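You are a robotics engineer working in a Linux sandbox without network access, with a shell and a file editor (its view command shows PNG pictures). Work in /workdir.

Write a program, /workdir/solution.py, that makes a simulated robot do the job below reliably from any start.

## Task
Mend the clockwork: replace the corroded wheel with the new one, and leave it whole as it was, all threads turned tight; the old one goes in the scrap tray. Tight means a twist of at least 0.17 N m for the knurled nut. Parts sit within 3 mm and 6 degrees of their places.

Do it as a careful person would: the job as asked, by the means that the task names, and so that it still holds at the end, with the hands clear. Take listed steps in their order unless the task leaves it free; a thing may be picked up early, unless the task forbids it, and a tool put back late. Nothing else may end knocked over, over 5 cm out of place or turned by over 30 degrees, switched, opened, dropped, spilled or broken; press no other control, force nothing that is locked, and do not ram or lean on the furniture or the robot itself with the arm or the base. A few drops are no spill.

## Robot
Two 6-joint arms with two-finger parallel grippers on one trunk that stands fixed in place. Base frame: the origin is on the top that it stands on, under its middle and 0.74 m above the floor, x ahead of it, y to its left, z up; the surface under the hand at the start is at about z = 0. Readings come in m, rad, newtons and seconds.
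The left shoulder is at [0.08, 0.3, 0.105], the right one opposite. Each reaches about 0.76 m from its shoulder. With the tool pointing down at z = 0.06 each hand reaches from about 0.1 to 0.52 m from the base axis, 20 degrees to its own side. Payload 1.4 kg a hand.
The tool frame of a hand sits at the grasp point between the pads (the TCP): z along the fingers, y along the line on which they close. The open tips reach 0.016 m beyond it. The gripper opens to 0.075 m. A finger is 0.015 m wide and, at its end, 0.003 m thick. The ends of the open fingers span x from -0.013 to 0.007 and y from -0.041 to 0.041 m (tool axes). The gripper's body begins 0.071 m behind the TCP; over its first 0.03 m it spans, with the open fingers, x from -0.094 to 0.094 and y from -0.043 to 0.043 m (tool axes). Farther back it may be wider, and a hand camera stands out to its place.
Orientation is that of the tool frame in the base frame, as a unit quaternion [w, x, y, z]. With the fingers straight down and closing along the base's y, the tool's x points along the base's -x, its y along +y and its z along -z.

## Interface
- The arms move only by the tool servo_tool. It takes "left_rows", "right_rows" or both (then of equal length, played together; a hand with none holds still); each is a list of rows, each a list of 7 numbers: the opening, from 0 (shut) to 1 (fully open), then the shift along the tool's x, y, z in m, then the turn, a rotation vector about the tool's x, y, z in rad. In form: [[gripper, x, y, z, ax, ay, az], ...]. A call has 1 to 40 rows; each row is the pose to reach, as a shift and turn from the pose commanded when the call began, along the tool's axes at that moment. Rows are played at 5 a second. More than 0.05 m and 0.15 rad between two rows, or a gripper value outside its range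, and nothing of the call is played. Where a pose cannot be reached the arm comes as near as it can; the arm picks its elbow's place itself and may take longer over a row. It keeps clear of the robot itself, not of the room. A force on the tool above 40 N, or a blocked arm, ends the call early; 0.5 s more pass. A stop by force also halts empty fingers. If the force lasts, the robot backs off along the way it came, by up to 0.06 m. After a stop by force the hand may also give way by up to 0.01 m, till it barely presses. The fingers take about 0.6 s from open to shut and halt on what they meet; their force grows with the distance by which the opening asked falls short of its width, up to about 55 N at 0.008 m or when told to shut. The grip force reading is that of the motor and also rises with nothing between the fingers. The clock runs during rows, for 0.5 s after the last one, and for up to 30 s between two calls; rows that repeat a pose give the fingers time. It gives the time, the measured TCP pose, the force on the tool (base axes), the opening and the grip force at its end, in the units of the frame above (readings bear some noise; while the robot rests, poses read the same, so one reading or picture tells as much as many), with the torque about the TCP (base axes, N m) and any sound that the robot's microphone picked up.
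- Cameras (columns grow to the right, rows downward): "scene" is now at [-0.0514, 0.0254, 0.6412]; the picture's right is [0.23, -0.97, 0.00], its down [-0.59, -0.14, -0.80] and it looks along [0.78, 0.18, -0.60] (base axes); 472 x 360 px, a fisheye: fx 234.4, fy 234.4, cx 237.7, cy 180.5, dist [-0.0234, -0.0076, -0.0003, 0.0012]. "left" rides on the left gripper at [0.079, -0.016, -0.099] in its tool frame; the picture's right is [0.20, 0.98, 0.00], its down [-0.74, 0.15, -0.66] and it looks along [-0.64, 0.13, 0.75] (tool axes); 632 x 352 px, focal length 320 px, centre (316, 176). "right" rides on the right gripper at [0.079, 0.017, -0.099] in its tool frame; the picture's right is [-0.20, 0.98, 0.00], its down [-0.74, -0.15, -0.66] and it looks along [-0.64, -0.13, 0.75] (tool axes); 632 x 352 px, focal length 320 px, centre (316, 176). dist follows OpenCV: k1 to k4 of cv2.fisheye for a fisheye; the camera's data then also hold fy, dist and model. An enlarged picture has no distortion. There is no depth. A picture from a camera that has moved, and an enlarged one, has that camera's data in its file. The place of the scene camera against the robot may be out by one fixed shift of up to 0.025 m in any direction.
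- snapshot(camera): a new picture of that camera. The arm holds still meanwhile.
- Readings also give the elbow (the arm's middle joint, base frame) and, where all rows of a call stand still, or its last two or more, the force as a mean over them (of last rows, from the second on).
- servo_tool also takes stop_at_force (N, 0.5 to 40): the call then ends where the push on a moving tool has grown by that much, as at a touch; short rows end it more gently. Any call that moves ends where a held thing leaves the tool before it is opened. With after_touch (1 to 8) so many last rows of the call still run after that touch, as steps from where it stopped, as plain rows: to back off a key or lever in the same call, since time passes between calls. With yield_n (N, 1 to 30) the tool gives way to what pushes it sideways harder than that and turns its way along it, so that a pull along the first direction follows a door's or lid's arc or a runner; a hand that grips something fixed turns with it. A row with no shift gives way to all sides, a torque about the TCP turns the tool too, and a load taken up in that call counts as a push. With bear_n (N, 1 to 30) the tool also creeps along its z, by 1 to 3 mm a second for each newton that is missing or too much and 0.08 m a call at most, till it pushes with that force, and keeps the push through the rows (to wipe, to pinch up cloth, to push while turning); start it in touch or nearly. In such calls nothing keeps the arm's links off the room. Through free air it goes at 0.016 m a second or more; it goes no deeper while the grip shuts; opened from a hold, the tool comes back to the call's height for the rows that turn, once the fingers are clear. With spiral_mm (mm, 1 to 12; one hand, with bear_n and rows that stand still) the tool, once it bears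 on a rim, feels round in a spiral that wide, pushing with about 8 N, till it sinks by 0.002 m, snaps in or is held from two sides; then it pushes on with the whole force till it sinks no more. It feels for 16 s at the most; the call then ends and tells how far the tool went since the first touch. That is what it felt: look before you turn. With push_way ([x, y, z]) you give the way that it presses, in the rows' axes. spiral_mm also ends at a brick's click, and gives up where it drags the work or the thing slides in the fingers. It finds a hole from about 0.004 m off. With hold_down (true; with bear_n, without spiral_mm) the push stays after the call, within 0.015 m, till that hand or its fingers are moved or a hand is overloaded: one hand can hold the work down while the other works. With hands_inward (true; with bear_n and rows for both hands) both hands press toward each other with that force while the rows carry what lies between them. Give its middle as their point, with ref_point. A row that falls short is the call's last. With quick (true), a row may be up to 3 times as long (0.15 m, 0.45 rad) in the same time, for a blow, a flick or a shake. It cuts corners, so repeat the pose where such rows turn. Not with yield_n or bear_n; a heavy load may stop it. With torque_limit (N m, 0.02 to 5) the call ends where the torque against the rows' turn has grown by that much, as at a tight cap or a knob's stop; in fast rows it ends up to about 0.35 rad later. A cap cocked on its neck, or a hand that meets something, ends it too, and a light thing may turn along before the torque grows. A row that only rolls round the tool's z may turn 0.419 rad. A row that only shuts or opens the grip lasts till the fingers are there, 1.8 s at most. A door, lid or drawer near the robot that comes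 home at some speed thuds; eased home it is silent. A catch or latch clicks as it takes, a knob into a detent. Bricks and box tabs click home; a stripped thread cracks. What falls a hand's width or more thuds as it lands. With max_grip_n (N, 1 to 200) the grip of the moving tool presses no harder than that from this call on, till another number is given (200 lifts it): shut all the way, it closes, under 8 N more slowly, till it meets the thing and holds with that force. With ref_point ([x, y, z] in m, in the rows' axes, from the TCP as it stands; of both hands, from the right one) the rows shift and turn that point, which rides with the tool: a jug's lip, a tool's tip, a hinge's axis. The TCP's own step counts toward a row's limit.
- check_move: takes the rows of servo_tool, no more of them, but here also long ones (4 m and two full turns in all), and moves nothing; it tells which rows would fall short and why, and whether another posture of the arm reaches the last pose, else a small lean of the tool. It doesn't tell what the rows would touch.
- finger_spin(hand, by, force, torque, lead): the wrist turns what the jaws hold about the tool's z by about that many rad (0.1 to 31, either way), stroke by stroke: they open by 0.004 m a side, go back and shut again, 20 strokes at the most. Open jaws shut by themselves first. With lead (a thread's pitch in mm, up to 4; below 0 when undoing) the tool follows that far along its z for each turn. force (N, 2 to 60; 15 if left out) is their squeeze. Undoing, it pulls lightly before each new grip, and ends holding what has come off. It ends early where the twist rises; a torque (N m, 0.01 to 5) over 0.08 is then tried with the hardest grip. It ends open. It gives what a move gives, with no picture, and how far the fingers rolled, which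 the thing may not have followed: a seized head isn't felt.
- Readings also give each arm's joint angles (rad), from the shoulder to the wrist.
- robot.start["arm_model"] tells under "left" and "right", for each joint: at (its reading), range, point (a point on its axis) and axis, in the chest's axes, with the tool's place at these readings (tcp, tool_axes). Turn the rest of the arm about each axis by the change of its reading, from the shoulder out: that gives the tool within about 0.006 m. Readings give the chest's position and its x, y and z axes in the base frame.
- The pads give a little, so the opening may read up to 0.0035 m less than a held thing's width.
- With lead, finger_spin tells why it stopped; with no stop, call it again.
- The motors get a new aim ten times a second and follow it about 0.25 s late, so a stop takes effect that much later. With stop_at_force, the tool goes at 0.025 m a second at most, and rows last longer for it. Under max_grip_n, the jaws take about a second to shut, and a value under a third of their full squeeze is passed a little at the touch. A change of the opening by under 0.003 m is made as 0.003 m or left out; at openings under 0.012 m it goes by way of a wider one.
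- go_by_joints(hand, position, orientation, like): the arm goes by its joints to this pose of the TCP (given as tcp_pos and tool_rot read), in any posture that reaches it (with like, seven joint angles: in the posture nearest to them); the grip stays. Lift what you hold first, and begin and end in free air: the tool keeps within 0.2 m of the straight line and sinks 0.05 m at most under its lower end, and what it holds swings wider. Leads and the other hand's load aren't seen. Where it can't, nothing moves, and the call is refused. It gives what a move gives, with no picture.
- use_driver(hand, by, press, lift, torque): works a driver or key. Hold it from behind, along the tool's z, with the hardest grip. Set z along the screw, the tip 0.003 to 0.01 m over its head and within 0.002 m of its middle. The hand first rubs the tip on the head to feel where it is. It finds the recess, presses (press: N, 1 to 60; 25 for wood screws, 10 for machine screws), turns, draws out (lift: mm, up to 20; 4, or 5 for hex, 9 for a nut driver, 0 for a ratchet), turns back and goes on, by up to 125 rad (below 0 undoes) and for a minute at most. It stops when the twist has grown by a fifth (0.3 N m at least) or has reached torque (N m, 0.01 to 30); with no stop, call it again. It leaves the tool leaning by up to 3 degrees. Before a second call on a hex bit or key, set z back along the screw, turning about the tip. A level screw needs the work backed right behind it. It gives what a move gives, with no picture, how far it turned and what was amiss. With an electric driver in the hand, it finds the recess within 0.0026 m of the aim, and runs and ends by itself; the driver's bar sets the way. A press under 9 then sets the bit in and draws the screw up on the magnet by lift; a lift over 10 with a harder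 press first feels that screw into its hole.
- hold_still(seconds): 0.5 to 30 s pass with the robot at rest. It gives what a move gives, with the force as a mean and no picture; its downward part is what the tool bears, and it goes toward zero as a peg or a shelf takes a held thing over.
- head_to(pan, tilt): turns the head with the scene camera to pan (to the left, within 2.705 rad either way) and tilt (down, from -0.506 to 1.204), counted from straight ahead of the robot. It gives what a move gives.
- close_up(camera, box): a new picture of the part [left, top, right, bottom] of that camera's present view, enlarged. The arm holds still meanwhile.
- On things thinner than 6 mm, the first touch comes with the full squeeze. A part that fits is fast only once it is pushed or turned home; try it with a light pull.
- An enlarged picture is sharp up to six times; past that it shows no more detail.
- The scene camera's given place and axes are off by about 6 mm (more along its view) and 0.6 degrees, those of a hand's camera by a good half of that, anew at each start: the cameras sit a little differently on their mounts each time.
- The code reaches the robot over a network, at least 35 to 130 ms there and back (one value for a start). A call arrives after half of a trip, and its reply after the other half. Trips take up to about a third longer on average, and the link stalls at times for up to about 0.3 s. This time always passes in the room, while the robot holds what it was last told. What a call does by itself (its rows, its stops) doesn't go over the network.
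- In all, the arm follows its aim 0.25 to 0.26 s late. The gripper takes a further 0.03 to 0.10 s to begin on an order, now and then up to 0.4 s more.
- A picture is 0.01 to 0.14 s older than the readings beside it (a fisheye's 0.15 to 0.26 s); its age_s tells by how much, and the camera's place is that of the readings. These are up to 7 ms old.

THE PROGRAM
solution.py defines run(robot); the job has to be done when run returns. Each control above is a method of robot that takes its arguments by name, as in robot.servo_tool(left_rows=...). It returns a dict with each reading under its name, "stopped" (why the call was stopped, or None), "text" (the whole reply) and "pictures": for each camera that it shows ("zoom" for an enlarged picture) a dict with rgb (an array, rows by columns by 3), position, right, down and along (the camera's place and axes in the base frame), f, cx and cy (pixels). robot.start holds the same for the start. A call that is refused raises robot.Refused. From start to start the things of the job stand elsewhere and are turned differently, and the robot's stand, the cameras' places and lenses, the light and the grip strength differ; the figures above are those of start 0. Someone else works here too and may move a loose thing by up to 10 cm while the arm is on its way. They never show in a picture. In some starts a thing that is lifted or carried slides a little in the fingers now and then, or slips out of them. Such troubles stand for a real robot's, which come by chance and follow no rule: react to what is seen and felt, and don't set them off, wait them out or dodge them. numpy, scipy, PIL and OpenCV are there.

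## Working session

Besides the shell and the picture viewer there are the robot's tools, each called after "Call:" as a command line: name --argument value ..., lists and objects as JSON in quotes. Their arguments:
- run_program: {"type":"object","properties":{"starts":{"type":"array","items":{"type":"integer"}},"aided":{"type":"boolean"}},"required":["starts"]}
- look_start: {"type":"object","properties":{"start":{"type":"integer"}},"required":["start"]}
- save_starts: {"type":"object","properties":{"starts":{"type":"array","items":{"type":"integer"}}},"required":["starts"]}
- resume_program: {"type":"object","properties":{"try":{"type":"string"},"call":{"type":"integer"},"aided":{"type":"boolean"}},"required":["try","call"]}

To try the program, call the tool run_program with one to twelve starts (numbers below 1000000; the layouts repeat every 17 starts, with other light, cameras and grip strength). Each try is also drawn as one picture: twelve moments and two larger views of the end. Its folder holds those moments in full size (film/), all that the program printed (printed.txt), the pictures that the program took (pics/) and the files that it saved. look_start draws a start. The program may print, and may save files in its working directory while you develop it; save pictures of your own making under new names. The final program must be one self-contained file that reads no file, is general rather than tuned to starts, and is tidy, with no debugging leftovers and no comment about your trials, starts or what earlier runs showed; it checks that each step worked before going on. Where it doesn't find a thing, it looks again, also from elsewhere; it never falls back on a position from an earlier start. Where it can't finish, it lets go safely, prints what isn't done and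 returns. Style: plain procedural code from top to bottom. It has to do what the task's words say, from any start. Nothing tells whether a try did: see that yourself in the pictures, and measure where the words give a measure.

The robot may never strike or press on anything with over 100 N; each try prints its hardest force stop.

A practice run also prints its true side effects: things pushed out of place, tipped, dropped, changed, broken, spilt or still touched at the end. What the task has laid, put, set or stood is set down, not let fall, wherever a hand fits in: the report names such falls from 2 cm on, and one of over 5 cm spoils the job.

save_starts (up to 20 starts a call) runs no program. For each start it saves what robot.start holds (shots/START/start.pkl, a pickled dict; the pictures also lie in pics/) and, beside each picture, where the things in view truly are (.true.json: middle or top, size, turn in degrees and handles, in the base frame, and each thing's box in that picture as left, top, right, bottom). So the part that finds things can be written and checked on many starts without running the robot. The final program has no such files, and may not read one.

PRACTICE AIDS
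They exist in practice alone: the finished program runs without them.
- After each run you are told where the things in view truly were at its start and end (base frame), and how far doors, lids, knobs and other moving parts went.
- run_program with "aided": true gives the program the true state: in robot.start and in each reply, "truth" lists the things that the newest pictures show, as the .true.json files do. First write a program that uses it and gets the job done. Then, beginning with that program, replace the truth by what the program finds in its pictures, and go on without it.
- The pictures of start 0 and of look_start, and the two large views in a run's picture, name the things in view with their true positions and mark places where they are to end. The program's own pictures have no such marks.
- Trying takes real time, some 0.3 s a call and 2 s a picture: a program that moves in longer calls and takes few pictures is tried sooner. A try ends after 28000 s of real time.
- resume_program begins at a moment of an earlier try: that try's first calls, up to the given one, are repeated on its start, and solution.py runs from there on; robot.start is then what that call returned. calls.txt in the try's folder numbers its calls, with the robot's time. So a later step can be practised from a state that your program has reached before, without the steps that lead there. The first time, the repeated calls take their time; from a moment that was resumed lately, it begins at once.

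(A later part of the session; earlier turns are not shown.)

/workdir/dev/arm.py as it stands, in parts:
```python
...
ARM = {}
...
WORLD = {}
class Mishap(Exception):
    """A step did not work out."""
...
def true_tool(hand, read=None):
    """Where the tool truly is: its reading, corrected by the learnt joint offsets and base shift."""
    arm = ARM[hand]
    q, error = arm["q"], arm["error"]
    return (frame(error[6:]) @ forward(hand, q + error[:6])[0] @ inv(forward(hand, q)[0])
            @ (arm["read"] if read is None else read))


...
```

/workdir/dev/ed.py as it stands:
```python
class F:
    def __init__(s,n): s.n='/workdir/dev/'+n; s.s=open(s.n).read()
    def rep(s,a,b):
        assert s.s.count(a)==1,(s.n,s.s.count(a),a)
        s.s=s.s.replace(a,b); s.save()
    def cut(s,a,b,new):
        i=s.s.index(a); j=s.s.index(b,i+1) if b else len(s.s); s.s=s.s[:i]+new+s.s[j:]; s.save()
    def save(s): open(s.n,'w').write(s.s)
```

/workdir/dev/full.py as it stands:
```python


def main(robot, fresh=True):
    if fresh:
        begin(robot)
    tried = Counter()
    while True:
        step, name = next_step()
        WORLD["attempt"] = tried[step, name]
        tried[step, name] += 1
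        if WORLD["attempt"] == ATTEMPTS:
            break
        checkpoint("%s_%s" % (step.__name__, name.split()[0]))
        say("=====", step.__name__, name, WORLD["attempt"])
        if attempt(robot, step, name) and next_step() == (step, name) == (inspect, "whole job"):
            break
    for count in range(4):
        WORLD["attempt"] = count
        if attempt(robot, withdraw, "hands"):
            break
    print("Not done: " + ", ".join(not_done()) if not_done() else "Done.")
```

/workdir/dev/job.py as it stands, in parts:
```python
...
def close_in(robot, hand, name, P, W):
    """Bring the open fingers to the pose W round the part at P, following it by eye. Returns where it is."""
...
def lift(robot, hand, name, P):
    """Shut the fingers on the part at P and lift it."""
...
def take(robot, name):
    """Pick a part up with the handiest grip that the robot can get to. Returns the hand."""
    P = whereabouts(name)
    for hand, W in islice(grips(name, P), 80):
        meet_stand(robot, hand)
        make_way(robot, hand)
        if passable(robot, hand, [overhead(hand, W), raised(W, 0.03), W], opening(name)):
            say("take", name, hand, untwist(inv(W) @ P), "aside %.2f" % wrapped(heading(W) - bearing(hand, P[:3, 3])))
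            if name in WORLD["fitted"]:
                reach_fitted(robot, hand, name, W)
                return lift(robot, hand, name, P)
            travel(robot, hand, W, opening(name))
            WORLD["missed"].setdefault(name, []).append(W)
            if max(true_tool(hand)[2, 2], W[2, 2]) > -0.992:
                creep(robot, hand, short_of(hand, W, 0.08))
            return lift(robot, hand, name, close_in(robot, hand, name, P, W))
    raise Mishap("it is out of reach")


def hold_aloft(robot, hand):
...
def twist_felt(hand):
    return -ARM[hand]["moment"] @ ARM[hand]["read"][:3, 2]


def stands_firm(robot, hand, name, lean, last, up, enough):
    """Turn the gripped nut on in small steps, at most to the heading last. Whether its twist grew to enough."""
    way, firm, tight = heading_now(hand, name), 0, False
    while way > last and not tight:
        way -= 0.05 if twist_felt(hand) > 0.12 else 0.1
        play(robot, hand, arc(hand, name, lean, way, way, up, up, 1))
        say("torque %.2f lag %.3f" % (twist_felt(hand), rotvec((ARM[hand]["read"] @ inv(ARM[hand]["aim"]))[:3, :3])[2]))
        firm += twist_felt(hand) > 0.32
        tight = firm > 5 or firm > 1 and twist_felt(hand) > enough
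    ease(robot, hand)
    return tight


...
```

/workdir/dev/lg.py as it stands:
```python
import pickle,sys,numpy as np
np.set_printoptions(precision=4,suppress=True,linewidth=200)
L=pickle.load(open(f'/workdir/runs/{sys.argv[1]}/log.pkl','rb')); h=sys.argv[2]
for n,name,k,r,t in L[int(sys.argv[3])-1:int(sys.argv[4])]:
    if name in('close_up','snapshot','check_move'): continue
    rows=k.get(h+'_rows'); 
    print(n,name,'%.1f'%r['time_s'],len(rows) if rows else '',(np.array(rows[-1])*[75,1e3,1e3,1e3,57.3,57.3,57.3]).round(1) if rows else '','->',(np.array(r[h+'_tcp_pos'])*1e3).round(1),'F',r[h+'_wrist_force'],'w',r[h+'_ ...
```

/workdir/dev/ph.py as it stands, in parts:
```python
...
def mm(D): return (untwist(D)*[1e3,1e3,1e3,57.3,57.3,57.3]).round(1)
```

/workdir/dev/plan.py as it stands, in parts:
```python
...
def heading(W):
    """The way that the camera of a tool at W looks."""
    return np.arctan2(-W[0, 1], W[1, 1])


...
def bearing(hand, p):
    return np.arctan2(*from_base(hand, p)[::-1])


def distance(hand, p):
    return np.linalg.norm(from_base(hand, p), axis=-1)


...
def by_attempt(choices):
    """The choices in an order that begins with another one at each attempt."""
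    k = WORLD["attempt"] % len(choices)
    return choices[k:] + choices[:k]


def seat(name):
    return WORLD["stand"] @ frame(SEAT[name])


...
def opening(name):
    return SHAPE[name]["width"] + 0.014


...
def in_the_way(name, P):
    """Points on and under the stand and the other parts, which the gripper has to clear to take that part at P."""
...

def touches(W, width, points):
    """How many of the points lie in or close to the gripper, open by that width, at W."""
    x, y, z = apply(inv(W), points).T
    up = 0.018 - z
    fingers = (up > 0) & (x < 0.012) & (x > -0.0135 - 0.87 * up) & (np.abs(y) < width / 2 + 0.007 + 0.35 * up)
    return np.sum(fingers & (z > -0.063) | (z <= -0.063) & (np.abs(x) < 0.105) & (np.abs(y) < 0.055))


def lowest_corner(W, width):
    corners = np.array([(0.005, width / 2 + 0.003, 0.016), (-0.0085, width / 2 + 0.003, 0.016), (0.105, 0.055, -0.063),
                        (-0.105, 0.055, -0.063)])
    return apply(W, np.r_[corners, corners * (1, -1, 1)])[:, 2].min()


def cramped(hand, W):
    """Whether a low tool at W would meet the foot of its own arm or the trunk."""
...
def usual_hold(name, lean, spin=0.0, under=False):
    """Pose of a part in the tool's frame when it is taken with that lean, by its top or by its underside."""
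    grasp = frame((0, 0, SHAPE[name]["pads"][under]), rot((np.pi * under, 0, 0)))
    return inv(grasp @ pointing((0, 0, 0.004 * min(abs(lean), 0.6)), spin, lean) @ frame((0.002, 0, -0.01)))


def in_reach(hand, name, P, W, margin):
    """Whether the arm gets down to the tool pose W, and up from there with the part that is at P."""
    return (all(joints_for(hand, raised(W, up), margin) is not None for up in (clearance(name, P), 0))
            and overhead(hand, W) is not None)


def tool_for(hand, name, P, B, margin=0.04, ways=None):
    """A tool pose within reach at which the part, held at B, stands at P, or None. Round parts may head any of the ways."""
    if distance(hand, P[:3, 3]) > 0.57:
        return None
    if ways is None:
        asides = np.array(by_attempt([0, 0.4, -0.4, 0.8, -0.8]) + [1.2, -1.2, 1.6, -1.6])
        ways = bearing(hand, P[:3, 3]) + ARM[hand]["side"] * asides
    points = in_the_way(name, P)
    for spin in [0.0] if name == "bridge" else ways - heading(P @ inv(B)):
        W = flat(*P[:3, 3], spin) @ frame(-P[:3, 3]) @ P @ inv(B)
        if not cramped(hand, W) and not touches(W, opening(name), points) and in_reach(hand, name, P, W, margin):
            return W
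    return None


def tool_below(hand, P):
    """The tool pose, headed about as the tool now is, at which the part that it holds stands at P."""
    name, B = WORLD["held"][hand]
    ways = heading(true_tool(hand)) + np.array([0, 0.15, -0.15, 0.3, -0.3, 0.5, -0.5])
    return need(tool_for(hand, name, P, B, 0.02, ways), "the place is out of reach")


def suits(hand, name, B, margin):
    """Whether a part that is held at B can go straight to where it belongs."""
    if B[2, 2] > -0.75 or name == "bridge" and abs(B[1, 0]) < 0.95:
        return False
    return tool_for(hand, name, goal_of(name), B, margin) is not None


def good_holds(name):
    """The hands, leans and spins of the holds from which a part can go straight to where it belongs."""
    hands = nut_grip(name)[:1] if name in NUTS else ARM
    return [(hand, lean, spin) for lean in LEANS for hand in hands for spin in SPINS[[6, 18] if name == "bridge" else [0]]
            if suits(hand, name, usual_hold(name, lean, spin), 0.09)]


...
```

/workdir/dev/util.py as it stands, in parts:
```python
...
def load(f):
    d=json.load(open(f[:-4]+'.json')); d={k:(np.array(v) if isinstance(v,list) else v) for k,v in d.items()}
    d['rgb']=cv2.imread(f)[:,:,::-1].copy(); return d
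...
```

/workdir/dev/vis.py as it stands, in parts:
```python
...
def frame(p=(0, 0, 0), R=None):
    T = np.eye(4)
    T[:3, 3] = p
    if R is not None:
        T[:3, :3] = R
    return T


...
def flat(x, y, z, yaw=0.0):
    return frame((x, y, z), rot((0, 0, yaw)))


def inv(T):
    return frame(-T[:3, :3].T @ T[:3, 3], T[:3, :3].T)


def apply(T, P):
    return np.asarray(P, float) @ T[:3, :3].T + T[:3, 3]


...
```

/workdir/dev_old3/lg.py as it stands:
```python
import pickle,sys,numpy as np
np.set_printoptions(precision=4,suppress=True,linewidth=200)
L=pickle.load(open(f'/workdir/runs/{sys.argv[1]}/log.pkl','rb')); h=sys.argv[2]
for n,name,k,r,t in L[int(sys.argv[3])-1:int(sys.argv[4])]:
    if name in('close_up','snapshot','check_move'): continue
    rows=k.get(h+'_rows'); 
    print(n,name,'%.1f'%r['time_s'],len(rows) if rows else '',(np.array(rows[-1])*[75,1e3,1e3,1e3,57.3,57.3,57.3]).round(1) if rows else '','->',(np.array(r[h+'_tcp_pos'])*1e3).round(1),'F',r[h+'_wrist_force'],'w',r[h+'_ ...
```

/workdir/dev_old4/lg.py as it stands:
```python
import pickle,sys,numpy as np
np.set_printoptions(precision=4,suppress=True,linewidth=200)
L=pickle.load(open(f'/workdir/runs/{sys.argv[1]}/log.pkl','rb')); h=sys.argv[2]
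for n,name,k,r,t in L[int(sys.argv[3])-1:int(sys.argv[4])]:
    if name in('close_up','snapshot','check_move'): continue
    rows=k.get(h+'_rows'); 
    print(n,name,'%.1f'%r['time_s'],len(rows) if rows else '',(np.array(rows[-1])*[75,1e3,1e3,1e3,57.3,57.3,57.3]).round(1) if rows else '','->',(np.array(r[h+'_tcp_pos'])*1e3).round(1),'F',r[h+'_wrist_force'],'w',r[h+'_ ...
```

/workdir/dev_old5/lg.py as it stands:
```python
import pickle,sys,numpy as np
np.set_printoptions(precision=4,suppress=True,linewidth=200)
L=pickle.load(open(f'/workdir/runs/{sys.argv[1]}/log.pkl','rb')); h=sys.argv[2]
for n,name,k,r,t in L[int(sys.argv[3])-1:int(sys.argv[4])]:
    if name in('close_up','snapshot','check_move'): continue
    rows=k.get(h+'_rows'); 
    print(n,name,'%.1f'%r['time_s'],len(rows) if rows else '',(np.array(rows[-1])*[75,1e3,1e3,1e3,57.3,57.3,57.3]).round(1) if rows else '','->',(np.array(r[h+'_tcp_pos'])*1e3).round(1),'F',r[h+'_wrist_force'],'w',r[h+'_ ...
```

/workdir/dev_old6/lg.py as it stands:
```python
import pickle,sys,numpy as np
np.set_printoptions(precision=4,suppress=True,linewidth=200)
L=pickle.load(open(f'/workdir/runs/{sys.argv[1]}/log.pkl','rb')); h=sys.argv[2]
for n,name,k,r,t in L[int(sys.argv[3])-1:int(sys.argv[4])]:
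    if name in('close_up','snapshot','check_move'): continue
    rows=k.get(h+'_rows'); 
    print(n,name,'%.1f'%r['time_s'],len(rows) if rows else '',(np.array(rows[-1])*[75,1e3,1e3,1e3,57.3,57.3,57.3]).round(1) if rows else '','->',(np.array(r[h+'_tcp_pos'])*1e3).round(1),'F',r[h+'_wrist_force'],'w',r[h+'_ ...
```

```bash
cd /workdir/runs; python3 /workdir/dev/lg.py 040_start155 left 210 224; python3 - <<'EOF'
import pickle
L=pickle.load(open('/workdir/runs/040_start155/log.pkl','rb'))
for n,name,k,r,t in L[183:300]:
    if name=='check_move' and n in (186,190,195,200,205,210,270,275,280): print(n, list(k), r['text'][:200])
r=L[220][3]
print({k:v for k,v in r.items() if 'right' in k or 'left' in k})
EOF
```

```text
211 servo_tool 266.7 21 [  28.   550.8 -431.3  -81.5   25.3   -6.6   98.5] -> [  67.  -154.6  145.8] F [0.5, -6.0, 2.9] w 0.0276 
212 servo_tool 267.7 2 [28.  33.8  0.7 23.8  0.   0.  -0. ] -> [  63.7 -133.7  110.4] F [0.4, -5.9, 2.4] w 0.0276 
214 servo_tool 268.9 2 [28.  -9.5  0.7 31.4  0.2 -0.6 -0. ] -> [  65.8 -150.3   85.5] F [-0.2, 3.8, 0.1] w 0.0276 
216 servo_tool 270.0 2 [28.   1.2  2.2 25.6  0.1 -0.1 -0. ] -> [  68.6 -160.2   64.1] F [-0.3, 1.2, 0.6] w 0.0276 
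218 servo_tool 271.1 2 [28.   0.9  0.1 19.8 -0.   0.   0. ] -> [  69.5 -164.9   49.9] F [-0.7, -0.8, 0.8] w 0.0276 
219 go_by_joints 271.8   -> [  69.2 -165.1   50.4] F [-0.5, 0.1, -0.9] w 0.0276 
220 servo_tool 273.1 4 [ 28.  -33.4  -2.3 -88.7   0.    0.    0.1] -> [  70.2 -164.8  136.1] F [-0.9, 2.5, -1.6] w 0.0276 
221 go_by_joints 273.9   -> [  70.5 -164.9  135.5] F [-1.3, 4.8, -2.2] w 0.0276 
222 servo_tool 275.1 1 [28.  -3.2  0.1 -8.1  0.   0.   0. ] -> [  70.3 -165.2  146.9] F [0.2, 2.6, -1.8] w 0.0276 
195 ['left_rows'] left hand would fall short: row 11, 12, 13 (row 11: the arm would meet the other arm; short by 0.022 m and 0.052 rad; no clear posture reaches the last pose from here; it does with the tool turned by 
200 ['left_rows'] left hand would fall short: row 13 (row 13: the arm would meet the robot's body; short by 0.021 m and 0.0 rad; no clear posture reaches the last pose from here; it does with the tool turned by [-0.419
205 ['left_rows'] left hand would fall short: row 11 (row 11: the arm would meet the other arm; short by 0.068 m and 5.288 rad; no clear posture reaches the last pose from here; it does with the tool turned by [-0.157,
210 ['left_rows'] every row is in reach
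270 ['left_rows'] left hand would fall short: row 14, 15 (row 14: the arm would meet the robot's body; short by 0.005 m and 0.0 rad; no clear posture reaches the last pose from here)
275 ['left_rows'] left hand would fall short: row 10, 11, 12, 13, 14, 15, 16 (row 10: joint 4 at its end (1 is at the shoulder); short by 0.044 m and 3.438 rad; no clear posture reaches the last pose from here)
280 ['left_rows'] every row is in reach
{'left_tcp_pos': [0.0705, -0.1649, 0.1355], 'left_tool_rot': [0.131, 0.643, 0.743, -0.129], 'left_wrist_force': [-1.3, 4.8, -2.2], 'left_moment': [0.0, 0.0, -0.03], 'left_grip_width': 0.0276, 'left_grasp_force': 0.0, 'left_joint angles': [1.545, 0.62, 0.0, 0.97, 1.183, 1.592, 0.115], 'left_elbow': [0.064, 0.127, 0.3199], 'right_tcp_pos': [0.0931, -0.4867, 0.1555], 'right_tool_rot': [-0.001, 0.644, 0.765, 0.0], 'right_wrist_force': [-0.2, -0.3, 0.8], 'right_moment': [0.03, -0.02, 0.01], 'right_grip_width': 0.0749, 'right_grasp_force': 0.1, 'right_joint angles': [-1.396, -0.138, 0.0, 1.833, 1.449, 1.571, 0.003], 'right_elbow': [0.0572, -0.2842, 0.3669]}
```

```bash
cd /workdir/runs; sed -n 189,215p 040_start150/trace.txt | cut -c1-220; ls 040_start150/ck*; cat /workdir/dev/ph.py
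```

```text
[280 330s] ===== put_back escape wheel 0
[282 332s] check_move every row is in reach
[282 332s] take escape wheel left [ 0.001   0.      0.0299 -0.     -2.9916 -0.    ] aside -0.27
[285 335s] v093 escape wheel  s 0.88 n 185 d [ 1.9 -0.  -1.2] [-0.1 -0.1  0.8]
[287 336s] v094 escape wheel  s 0.78 n 185 d [ 0.1 -1.2 -0.3] [-0.1 -0.  -0.3]
[289 338s] v095 escape wheel  s 0.74 n 181 d [-0.  -0.1  0.2] [ 0.  -0.  -0.2]
[291 339s] v096 escape wheel  s 0.67 n 163 d [ 0.3 -0.2 -0.5] [ 0.3 -0.   0.7]
[293 341s] shut on escape wheel left stand-frame [ 101.2 -181.7   29.8] lag [ 0.9 -2.5  1.5] tilt [ 3.  -8.8] q6 -0.26 M [ 0.04  0.01 -0.03] w 0.0126
[295 342s] v097 escape wheel  s 0.63 n 120 d [-0.8  0.1  0.7] [ 0.3 -0.2 -0.6]
[298 345s] v098 escape wheel  s 0.61 n 120 d [-0.5 -0.1  0.6] [-0.2  0.1 59.2]
[299 345s] v099 stand left s 0.70 n 269 d [ 2.   0.8 -1.3] [ 0.1 -0.2  0. ]
[299 345s] MISHAP escape wheel the place is out of reach
[299 345s] ===== park escape wheel 0
[301 348s] v100 escape wheel  s 0.68 n 120 d [ 0.1 -0.1 -0.1] [ 0.1 -0.   0.4]
[303 351s] down left stand-frame [ 102.  -179.2   30.7] lag [ 0.1 -2.5  6.4] tilt [ 5.  -7.2] q6 -0.01 M [0.05 0.04 0.  ] w 0.0126
[307 354s] v101 escape wheel  s 0.69 n 180 d [-0.8 -1.2  0. ] [-0.2  0.3  0.2]
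[307 354s] set down escape wheel [ 0.2594  0.0225  0.0025 -0.005   0.0062  0.1126]
[307 354s] ===== put_back escape wheel 1
[309 355s] check_move every row is in reach
[309 355s] take escape wheel left [ 0.001   0.      0.0299 -1.8381 -2.3955  0.1381] aside -0.25
[312 358s] v102 escape wheel  s 0.90 n 185 d [ 0.   0.3 -0.7] [-0.1  0.2  0.3]
[314 359s] v103 escape wheel  s 0.80 n 185 d [-0.3 -0.5 -0.2] [ 0.   0.1 -0.1]
[316 360s] v104 escape wheel  s 0.74 n 182 d [ 0.2 -0.2  0.3] [-0.  -0.2 -0. ]
[318 361s] v105 escape wheel  s 0.71 n 161 d [-0.7 -0.4 -0.1] [ 0.   0.  -0.1]
[320 363s] shut on escape wheel left stand-frame [ 101.  -181.1   31.8] lag [ 0.1 -1.   2.2] tilt [ 3.  -8.4] q6 -0.24 M [0.02 0.02 0.03] w 0.0126
[322 365s] v106 escape wheel  s 0.63 n 112 d [0.1 0.6 0.5] [ 0.1 -0.4  0. ]
[325 368s] v107 escape wheel  s 0.63 n 113 d [-0.1  0.2  0.2] [-0.  -0.  -0.2]
040_start150/ck_0_search_new.pkl
040_start150/ck_113_take_off_escape.pkl
040_start150/ck_135_take_off_third.pkl
040_start150/ck_159_scrap_old.pkl
040_start150/ck_15_take_off_second.pkl
040_start150/ck_181_put_back_new.pkl
040_start150/ck_234_put_back_third.pkl
040_start150/ck_280_put_back_escape.pkl
040_start150/ck_299_park_escape.pkl
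040_start150/ck_307_put_back_escape.pkl
040_start150/ck_379_put_back_bridge.pkl
040_start150/ck_420_put_back_first.pkl
040_start150/ck_500_put_back_second.pkl
040_start150/ck_55_take_off_first.pkl
040_start150/ck_599_inspect_whole.pkl
040_start150/ck_92_take_off_bridge.pkl
import pickle,json,glob,time,sys
exec(''.join(open('/workdir/dev/'+f).read() for f in 'vis.py fit.py shapes.py arm.py scene.py plan.py'.split()))
from util import load,grid,save,dots
np.set_printoptions(precision=4,suppress=True,linewidth=170)
def photo(n,run='014_start24'):
    d=pickle.load(open(f'/workdir/runs/{run}/p{n:03d}.pkl','rb')); pic=dict(d['pic']); pic['rgb']=cv2.imread(f'/workdir/runs/{run}/p{n:03d}.png')[:,:,::-1].copy()
    v=view_of(pic); v['free']=np.unpackbits(d['free'])[:v['free'].size].reshape(v['free'].shape); d['v']=v; return d
def bright(im): return np.clip(255*(im/max(np.percentile(im,99),1))**0.7,0,255).astype(np.uint8)
def rect(v,T,z,R=0.036,n=360):
    g=np.linspace(-R,R,n); P=np.dstack([*np.meshgrid(g,-g),np.full((n,n),z)])
    u=pixels(v,apply(T,P)).astype(np.float32); return cv2.remap(v['rgb'],u[...,0],u[...,1],cv2.INTER_CUBIC)
_J={}
def vtrace(f):
    d=pickle.load(open(f,'rb')); pic=dict(d['pic']); run=f[:f.rindex('/')]
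    if 'png' in d: pic['rgb']=cv2.imdecode(d['png'],1)
    else:
        if run not in _J: _J[run]=[(j,json.load(open(j))) for j in sorted(glob.glob(run+'/pics/*.json')) if 'true' not in j]
        j=min(_J[run],key=lambda a:np.abs(np.array(a[1]['position'])-pic['position']).sum()+abs(a[1]['f']-pic['f']))[0]
        pic['rgb']=cv2.imread(j[:-5]+'.png')[:,:,::-1].copy()
    v=view_of(pic); v['free']=np.unpackbits(d['free'])[:v['free'].size].reshape(v['free'].shape); d['v']=v; return d
NEW={'nut 1':'first nut','nut 2':'second nut','old':'old wheel','new':'new wheel','third':'third wheel','escape':'escape wheel'}
def nm(n): return NEW.get(n,n)
def show(v,parts,T,others=()):
    im=bright(v['rgb']); E=seen_edges(v,parts,T,others); dots(im,pixels(v,apply(T,E[:,:3])),(255,0,0)); return im
def mm(D): return (untwist(D)*[1e3,1e3,1e3,57.3,57.3,57.3]).round(1)
```

```bash
cd /workdir/dev; cat > t_y.py <<'EOF'
from ph import *
a,w=pickle.load(open('/workdir/runs/040_start150/ck_299_park_escape.pkl','rb')); ARM.update(a); WORLD.update(w)
name='escape wheel'; hand='left'; B=WORLD['held'][hand][1]; P=seat(name)
print(mm(inv(usual_hold(name,0.15))@B), good_holds(name), distance(hand,P[:3,3]))
pts=in_the_way(name,P)
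print('heading now', heading(true_tool(hand))-bearing(hand,P[:3,3]))
for tag,BB in (('actual',B),('0',usual_hold(name,0)),('.15',usual_hold(name,0.15)),('.3',usual_hold(name,0.3))):
    print(tag)
    for aside in np.arange(-2,2.1,0.2):
        way=bearing(hand,P[:3,3])+aside
        W=flat(*P[:3,3],way-heading(P@inv(BB)))@frame(-P[:3,3])@P@inv(BB)
        print('  %.1f:%d/%s'%(aside,touches(W,opening(name),pts),''.join(str(int(in_reach(hand,name,P,W,m))) for m in (0.02,0.04,0.09))),end='')
    print()
EOF
python3 t_y.py
```

```text
[-2.3 -0.   1.5  0.1  0.1 59.5] [('left', 0.15, np.float64(0.0)), ('left', 0.3, np.float64(0.0)), ('left', 0.45, np.float64(0.0)), ('left', 0.6, np.float64(0.0)), ('right', 0.6, np.float64(0.0)), ('left', -0.3, np.float64(0.0))] 0.3592628200259611
heading now -0.39802865713118885
actual
  -2.0:0/110  -1.8:0/111  -1.6:2/111  -1.4:10/111  -1.2:26/111  -1.0:18/111  -0.8:10/111  -0.6:4/111  -0.4:2/111  -0.2:5/111  -0.0:8/111  0.2:17/111  0.4:26/111  0.6:13/111  0.8:2/111  1.0:1/111  1.2:1/111  1.4:1/111  1.6:5/111  1.8:0/111  2.0:0/111
0
  -2.0:0/111  -1.8:0/111  -1.6:2/111  -1.4:13/111  -1.2:29/111  -1.0:20/111  -0.8:15/111  -0.6:15/111  -0.4:14/111  -0.2:15/111  -0.0:15/111  0.2:18/111  0.4:28/111  0.6:17/111  0.8:4/111  1.0:1/111  1.2:1/111  1.4:0/111  1.6:3/111  1.8:0/111  2.0:0/111
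.15
  -2.0:0/110  -1.8:0/111  -1.6:1/111  -1.4:9/111  -1.2:18/111  -1.0:11/111  -0.8:2/111  -0.6:0/111  -0.4:0/111  -0.2:0/111  -0.0:1/111  0.2:9/111  0.4:17/111  0.6:11/111  0.8:2/111  1.0:1/111  1.2:0/111  1.4:0/111  1.6:7/111  1.8:1/111  2.0:0/111
.3
  -2.0:0/000  -1.8:0/111  -1.6:0/111  -1.4:3/111  -1.2:7/111  -1.0:0/111  -0.8:0/111  -0.6:0/111  -0.4:0/111  -0.2:0/111  -0.0:0/111  0.2:0/111  0.4:6/111  0.6:5/111  0.8:0/111  1.0:0/111  1.2:0/111  1.4:0/111  1.6:9/111  1.8:10/111  2.0:0/110
```

```bash
cd /workdir/dev && cp -r /workdir/dev /workdir/dev_old7 && python3 - <<'EOF'
from ed import F
f=F('job.py')
f.rep('''        way -= 0.05 if twist_felt(hand) > 0.12 else 0.1
''','''        way -= 0.05
''')
f.rep('''            return lift(robot, hand, name, close_in(robot, hand, name, P, W))
    raise Mishap("it is out of reach")''','''            return lift(robot, hand, name, close_in(robot, hand, name, P, W))
    if name in WORLD["loose"]:
        WORLD["missed"].setdefault(name, []).append(P)
    raise Mishap("it is out of reach")''')
p=F('plan.py')
p.cut('def touches(', 'def lowest_corner', '''def touches(W, width, points, gap=0.005):
    """How many of the points lie in the gripper, open by that width, at W, or within that gap of its fingers."""
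    x, y, z = apply(inv(W), points).T
    up = 0.018 - z
    fingers = (up > 0) & (x < 0.007 + gap) & (x > -0.0085 - gap - 0.87 * up) & (np.abs(y) < width / 2 + 0.002 + gap + 0.35 * up)
    return np.sum(fingers & (z > -0.063) | (z <= -0.063) & (np.abs(x) < 0.105) & (np.abs(y) < 0.055))


''')
p.cut('def tool_for(', 'def tool_below', '''def tool_for(hand, name, P, B, margin=0.04, ways=None):
    """A tool pose within reach at which the part, held at B, stands at P, or None. Round parts may head any of the ways.
    Plans, made with a wide margin on the joints, also keep a wide gap round the fingers."""
    if distance(hand, P[:3, 3]) > 0.57:
        return None
    if ways is None:
        asides = np.array(by_attempt([0, 0.4, -0.4, 0.8, -0.8]) + [1.2, -1.2, 1.6, -1.6])
        ways = bearing(hand, P[:3, 3]) + ARM[hand]["side"] * asides
    points, gaps = in_the_way(name, P), (0.005,) if margin > 0.05 else (0.005, 0.0025)
    for gap, spin in product(gaps, [0.0] if name == "bridge" else ways - heading(P @ inv(B))):
        W = flat(*P[:3, 3], spin) @ frame(-P[:3, 3]) @ P @ inv(B)
        if not cramped(hand, W) and not touches(W, opening(name), points, gap) and in_reach(hand, name, P, W, margin):
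            return W
    return None


''')
EOF
cat >> t_y.py <<'EOF'
print(tool_below(hand,P) is not None, suits(hand,name,B,0.04))
EOF
python3 t_y.py | tail -1; grep -n "missed" *.py | grep -v "^e1\|^t_" | cut -c1-170; ./mk full.py
```

```text
True True
arm.py:13:# each was last seen, and the tool poses at which the fingers have missed it.
job.py:321:    WORLD["missed"].pop(name, None)
job.py:340:            WORLD["missed"].setdefault(name, []).append(W)
job.py:345:        WORLD["missed"].setdefault(name, []).append(P)
job.py:417:    del WORLD["missed"][name]
job.py:740:        if len(WORLD["missed"].get(name, ())) > 1:
job.py:789:                  "loose": {}, "held": {}, "missing": {}, "last seen": {}, "missed": {}})
plan.py:208:        missed = sum(np.linalg.norm(untwist(inv(W) @ M) * (25, 25, 25, 1, 1, 1)) < 0.6 for M in WORLD["missed"].get(name, ()))
plan.py:209:        cost = (np.arccos(-W[2, 2].clip(-1)) ** 2 + lean ** 2 + 0.5 * under + 1.5 * (touched > 0) + 0.02 * touched + 0.3 * missed
```

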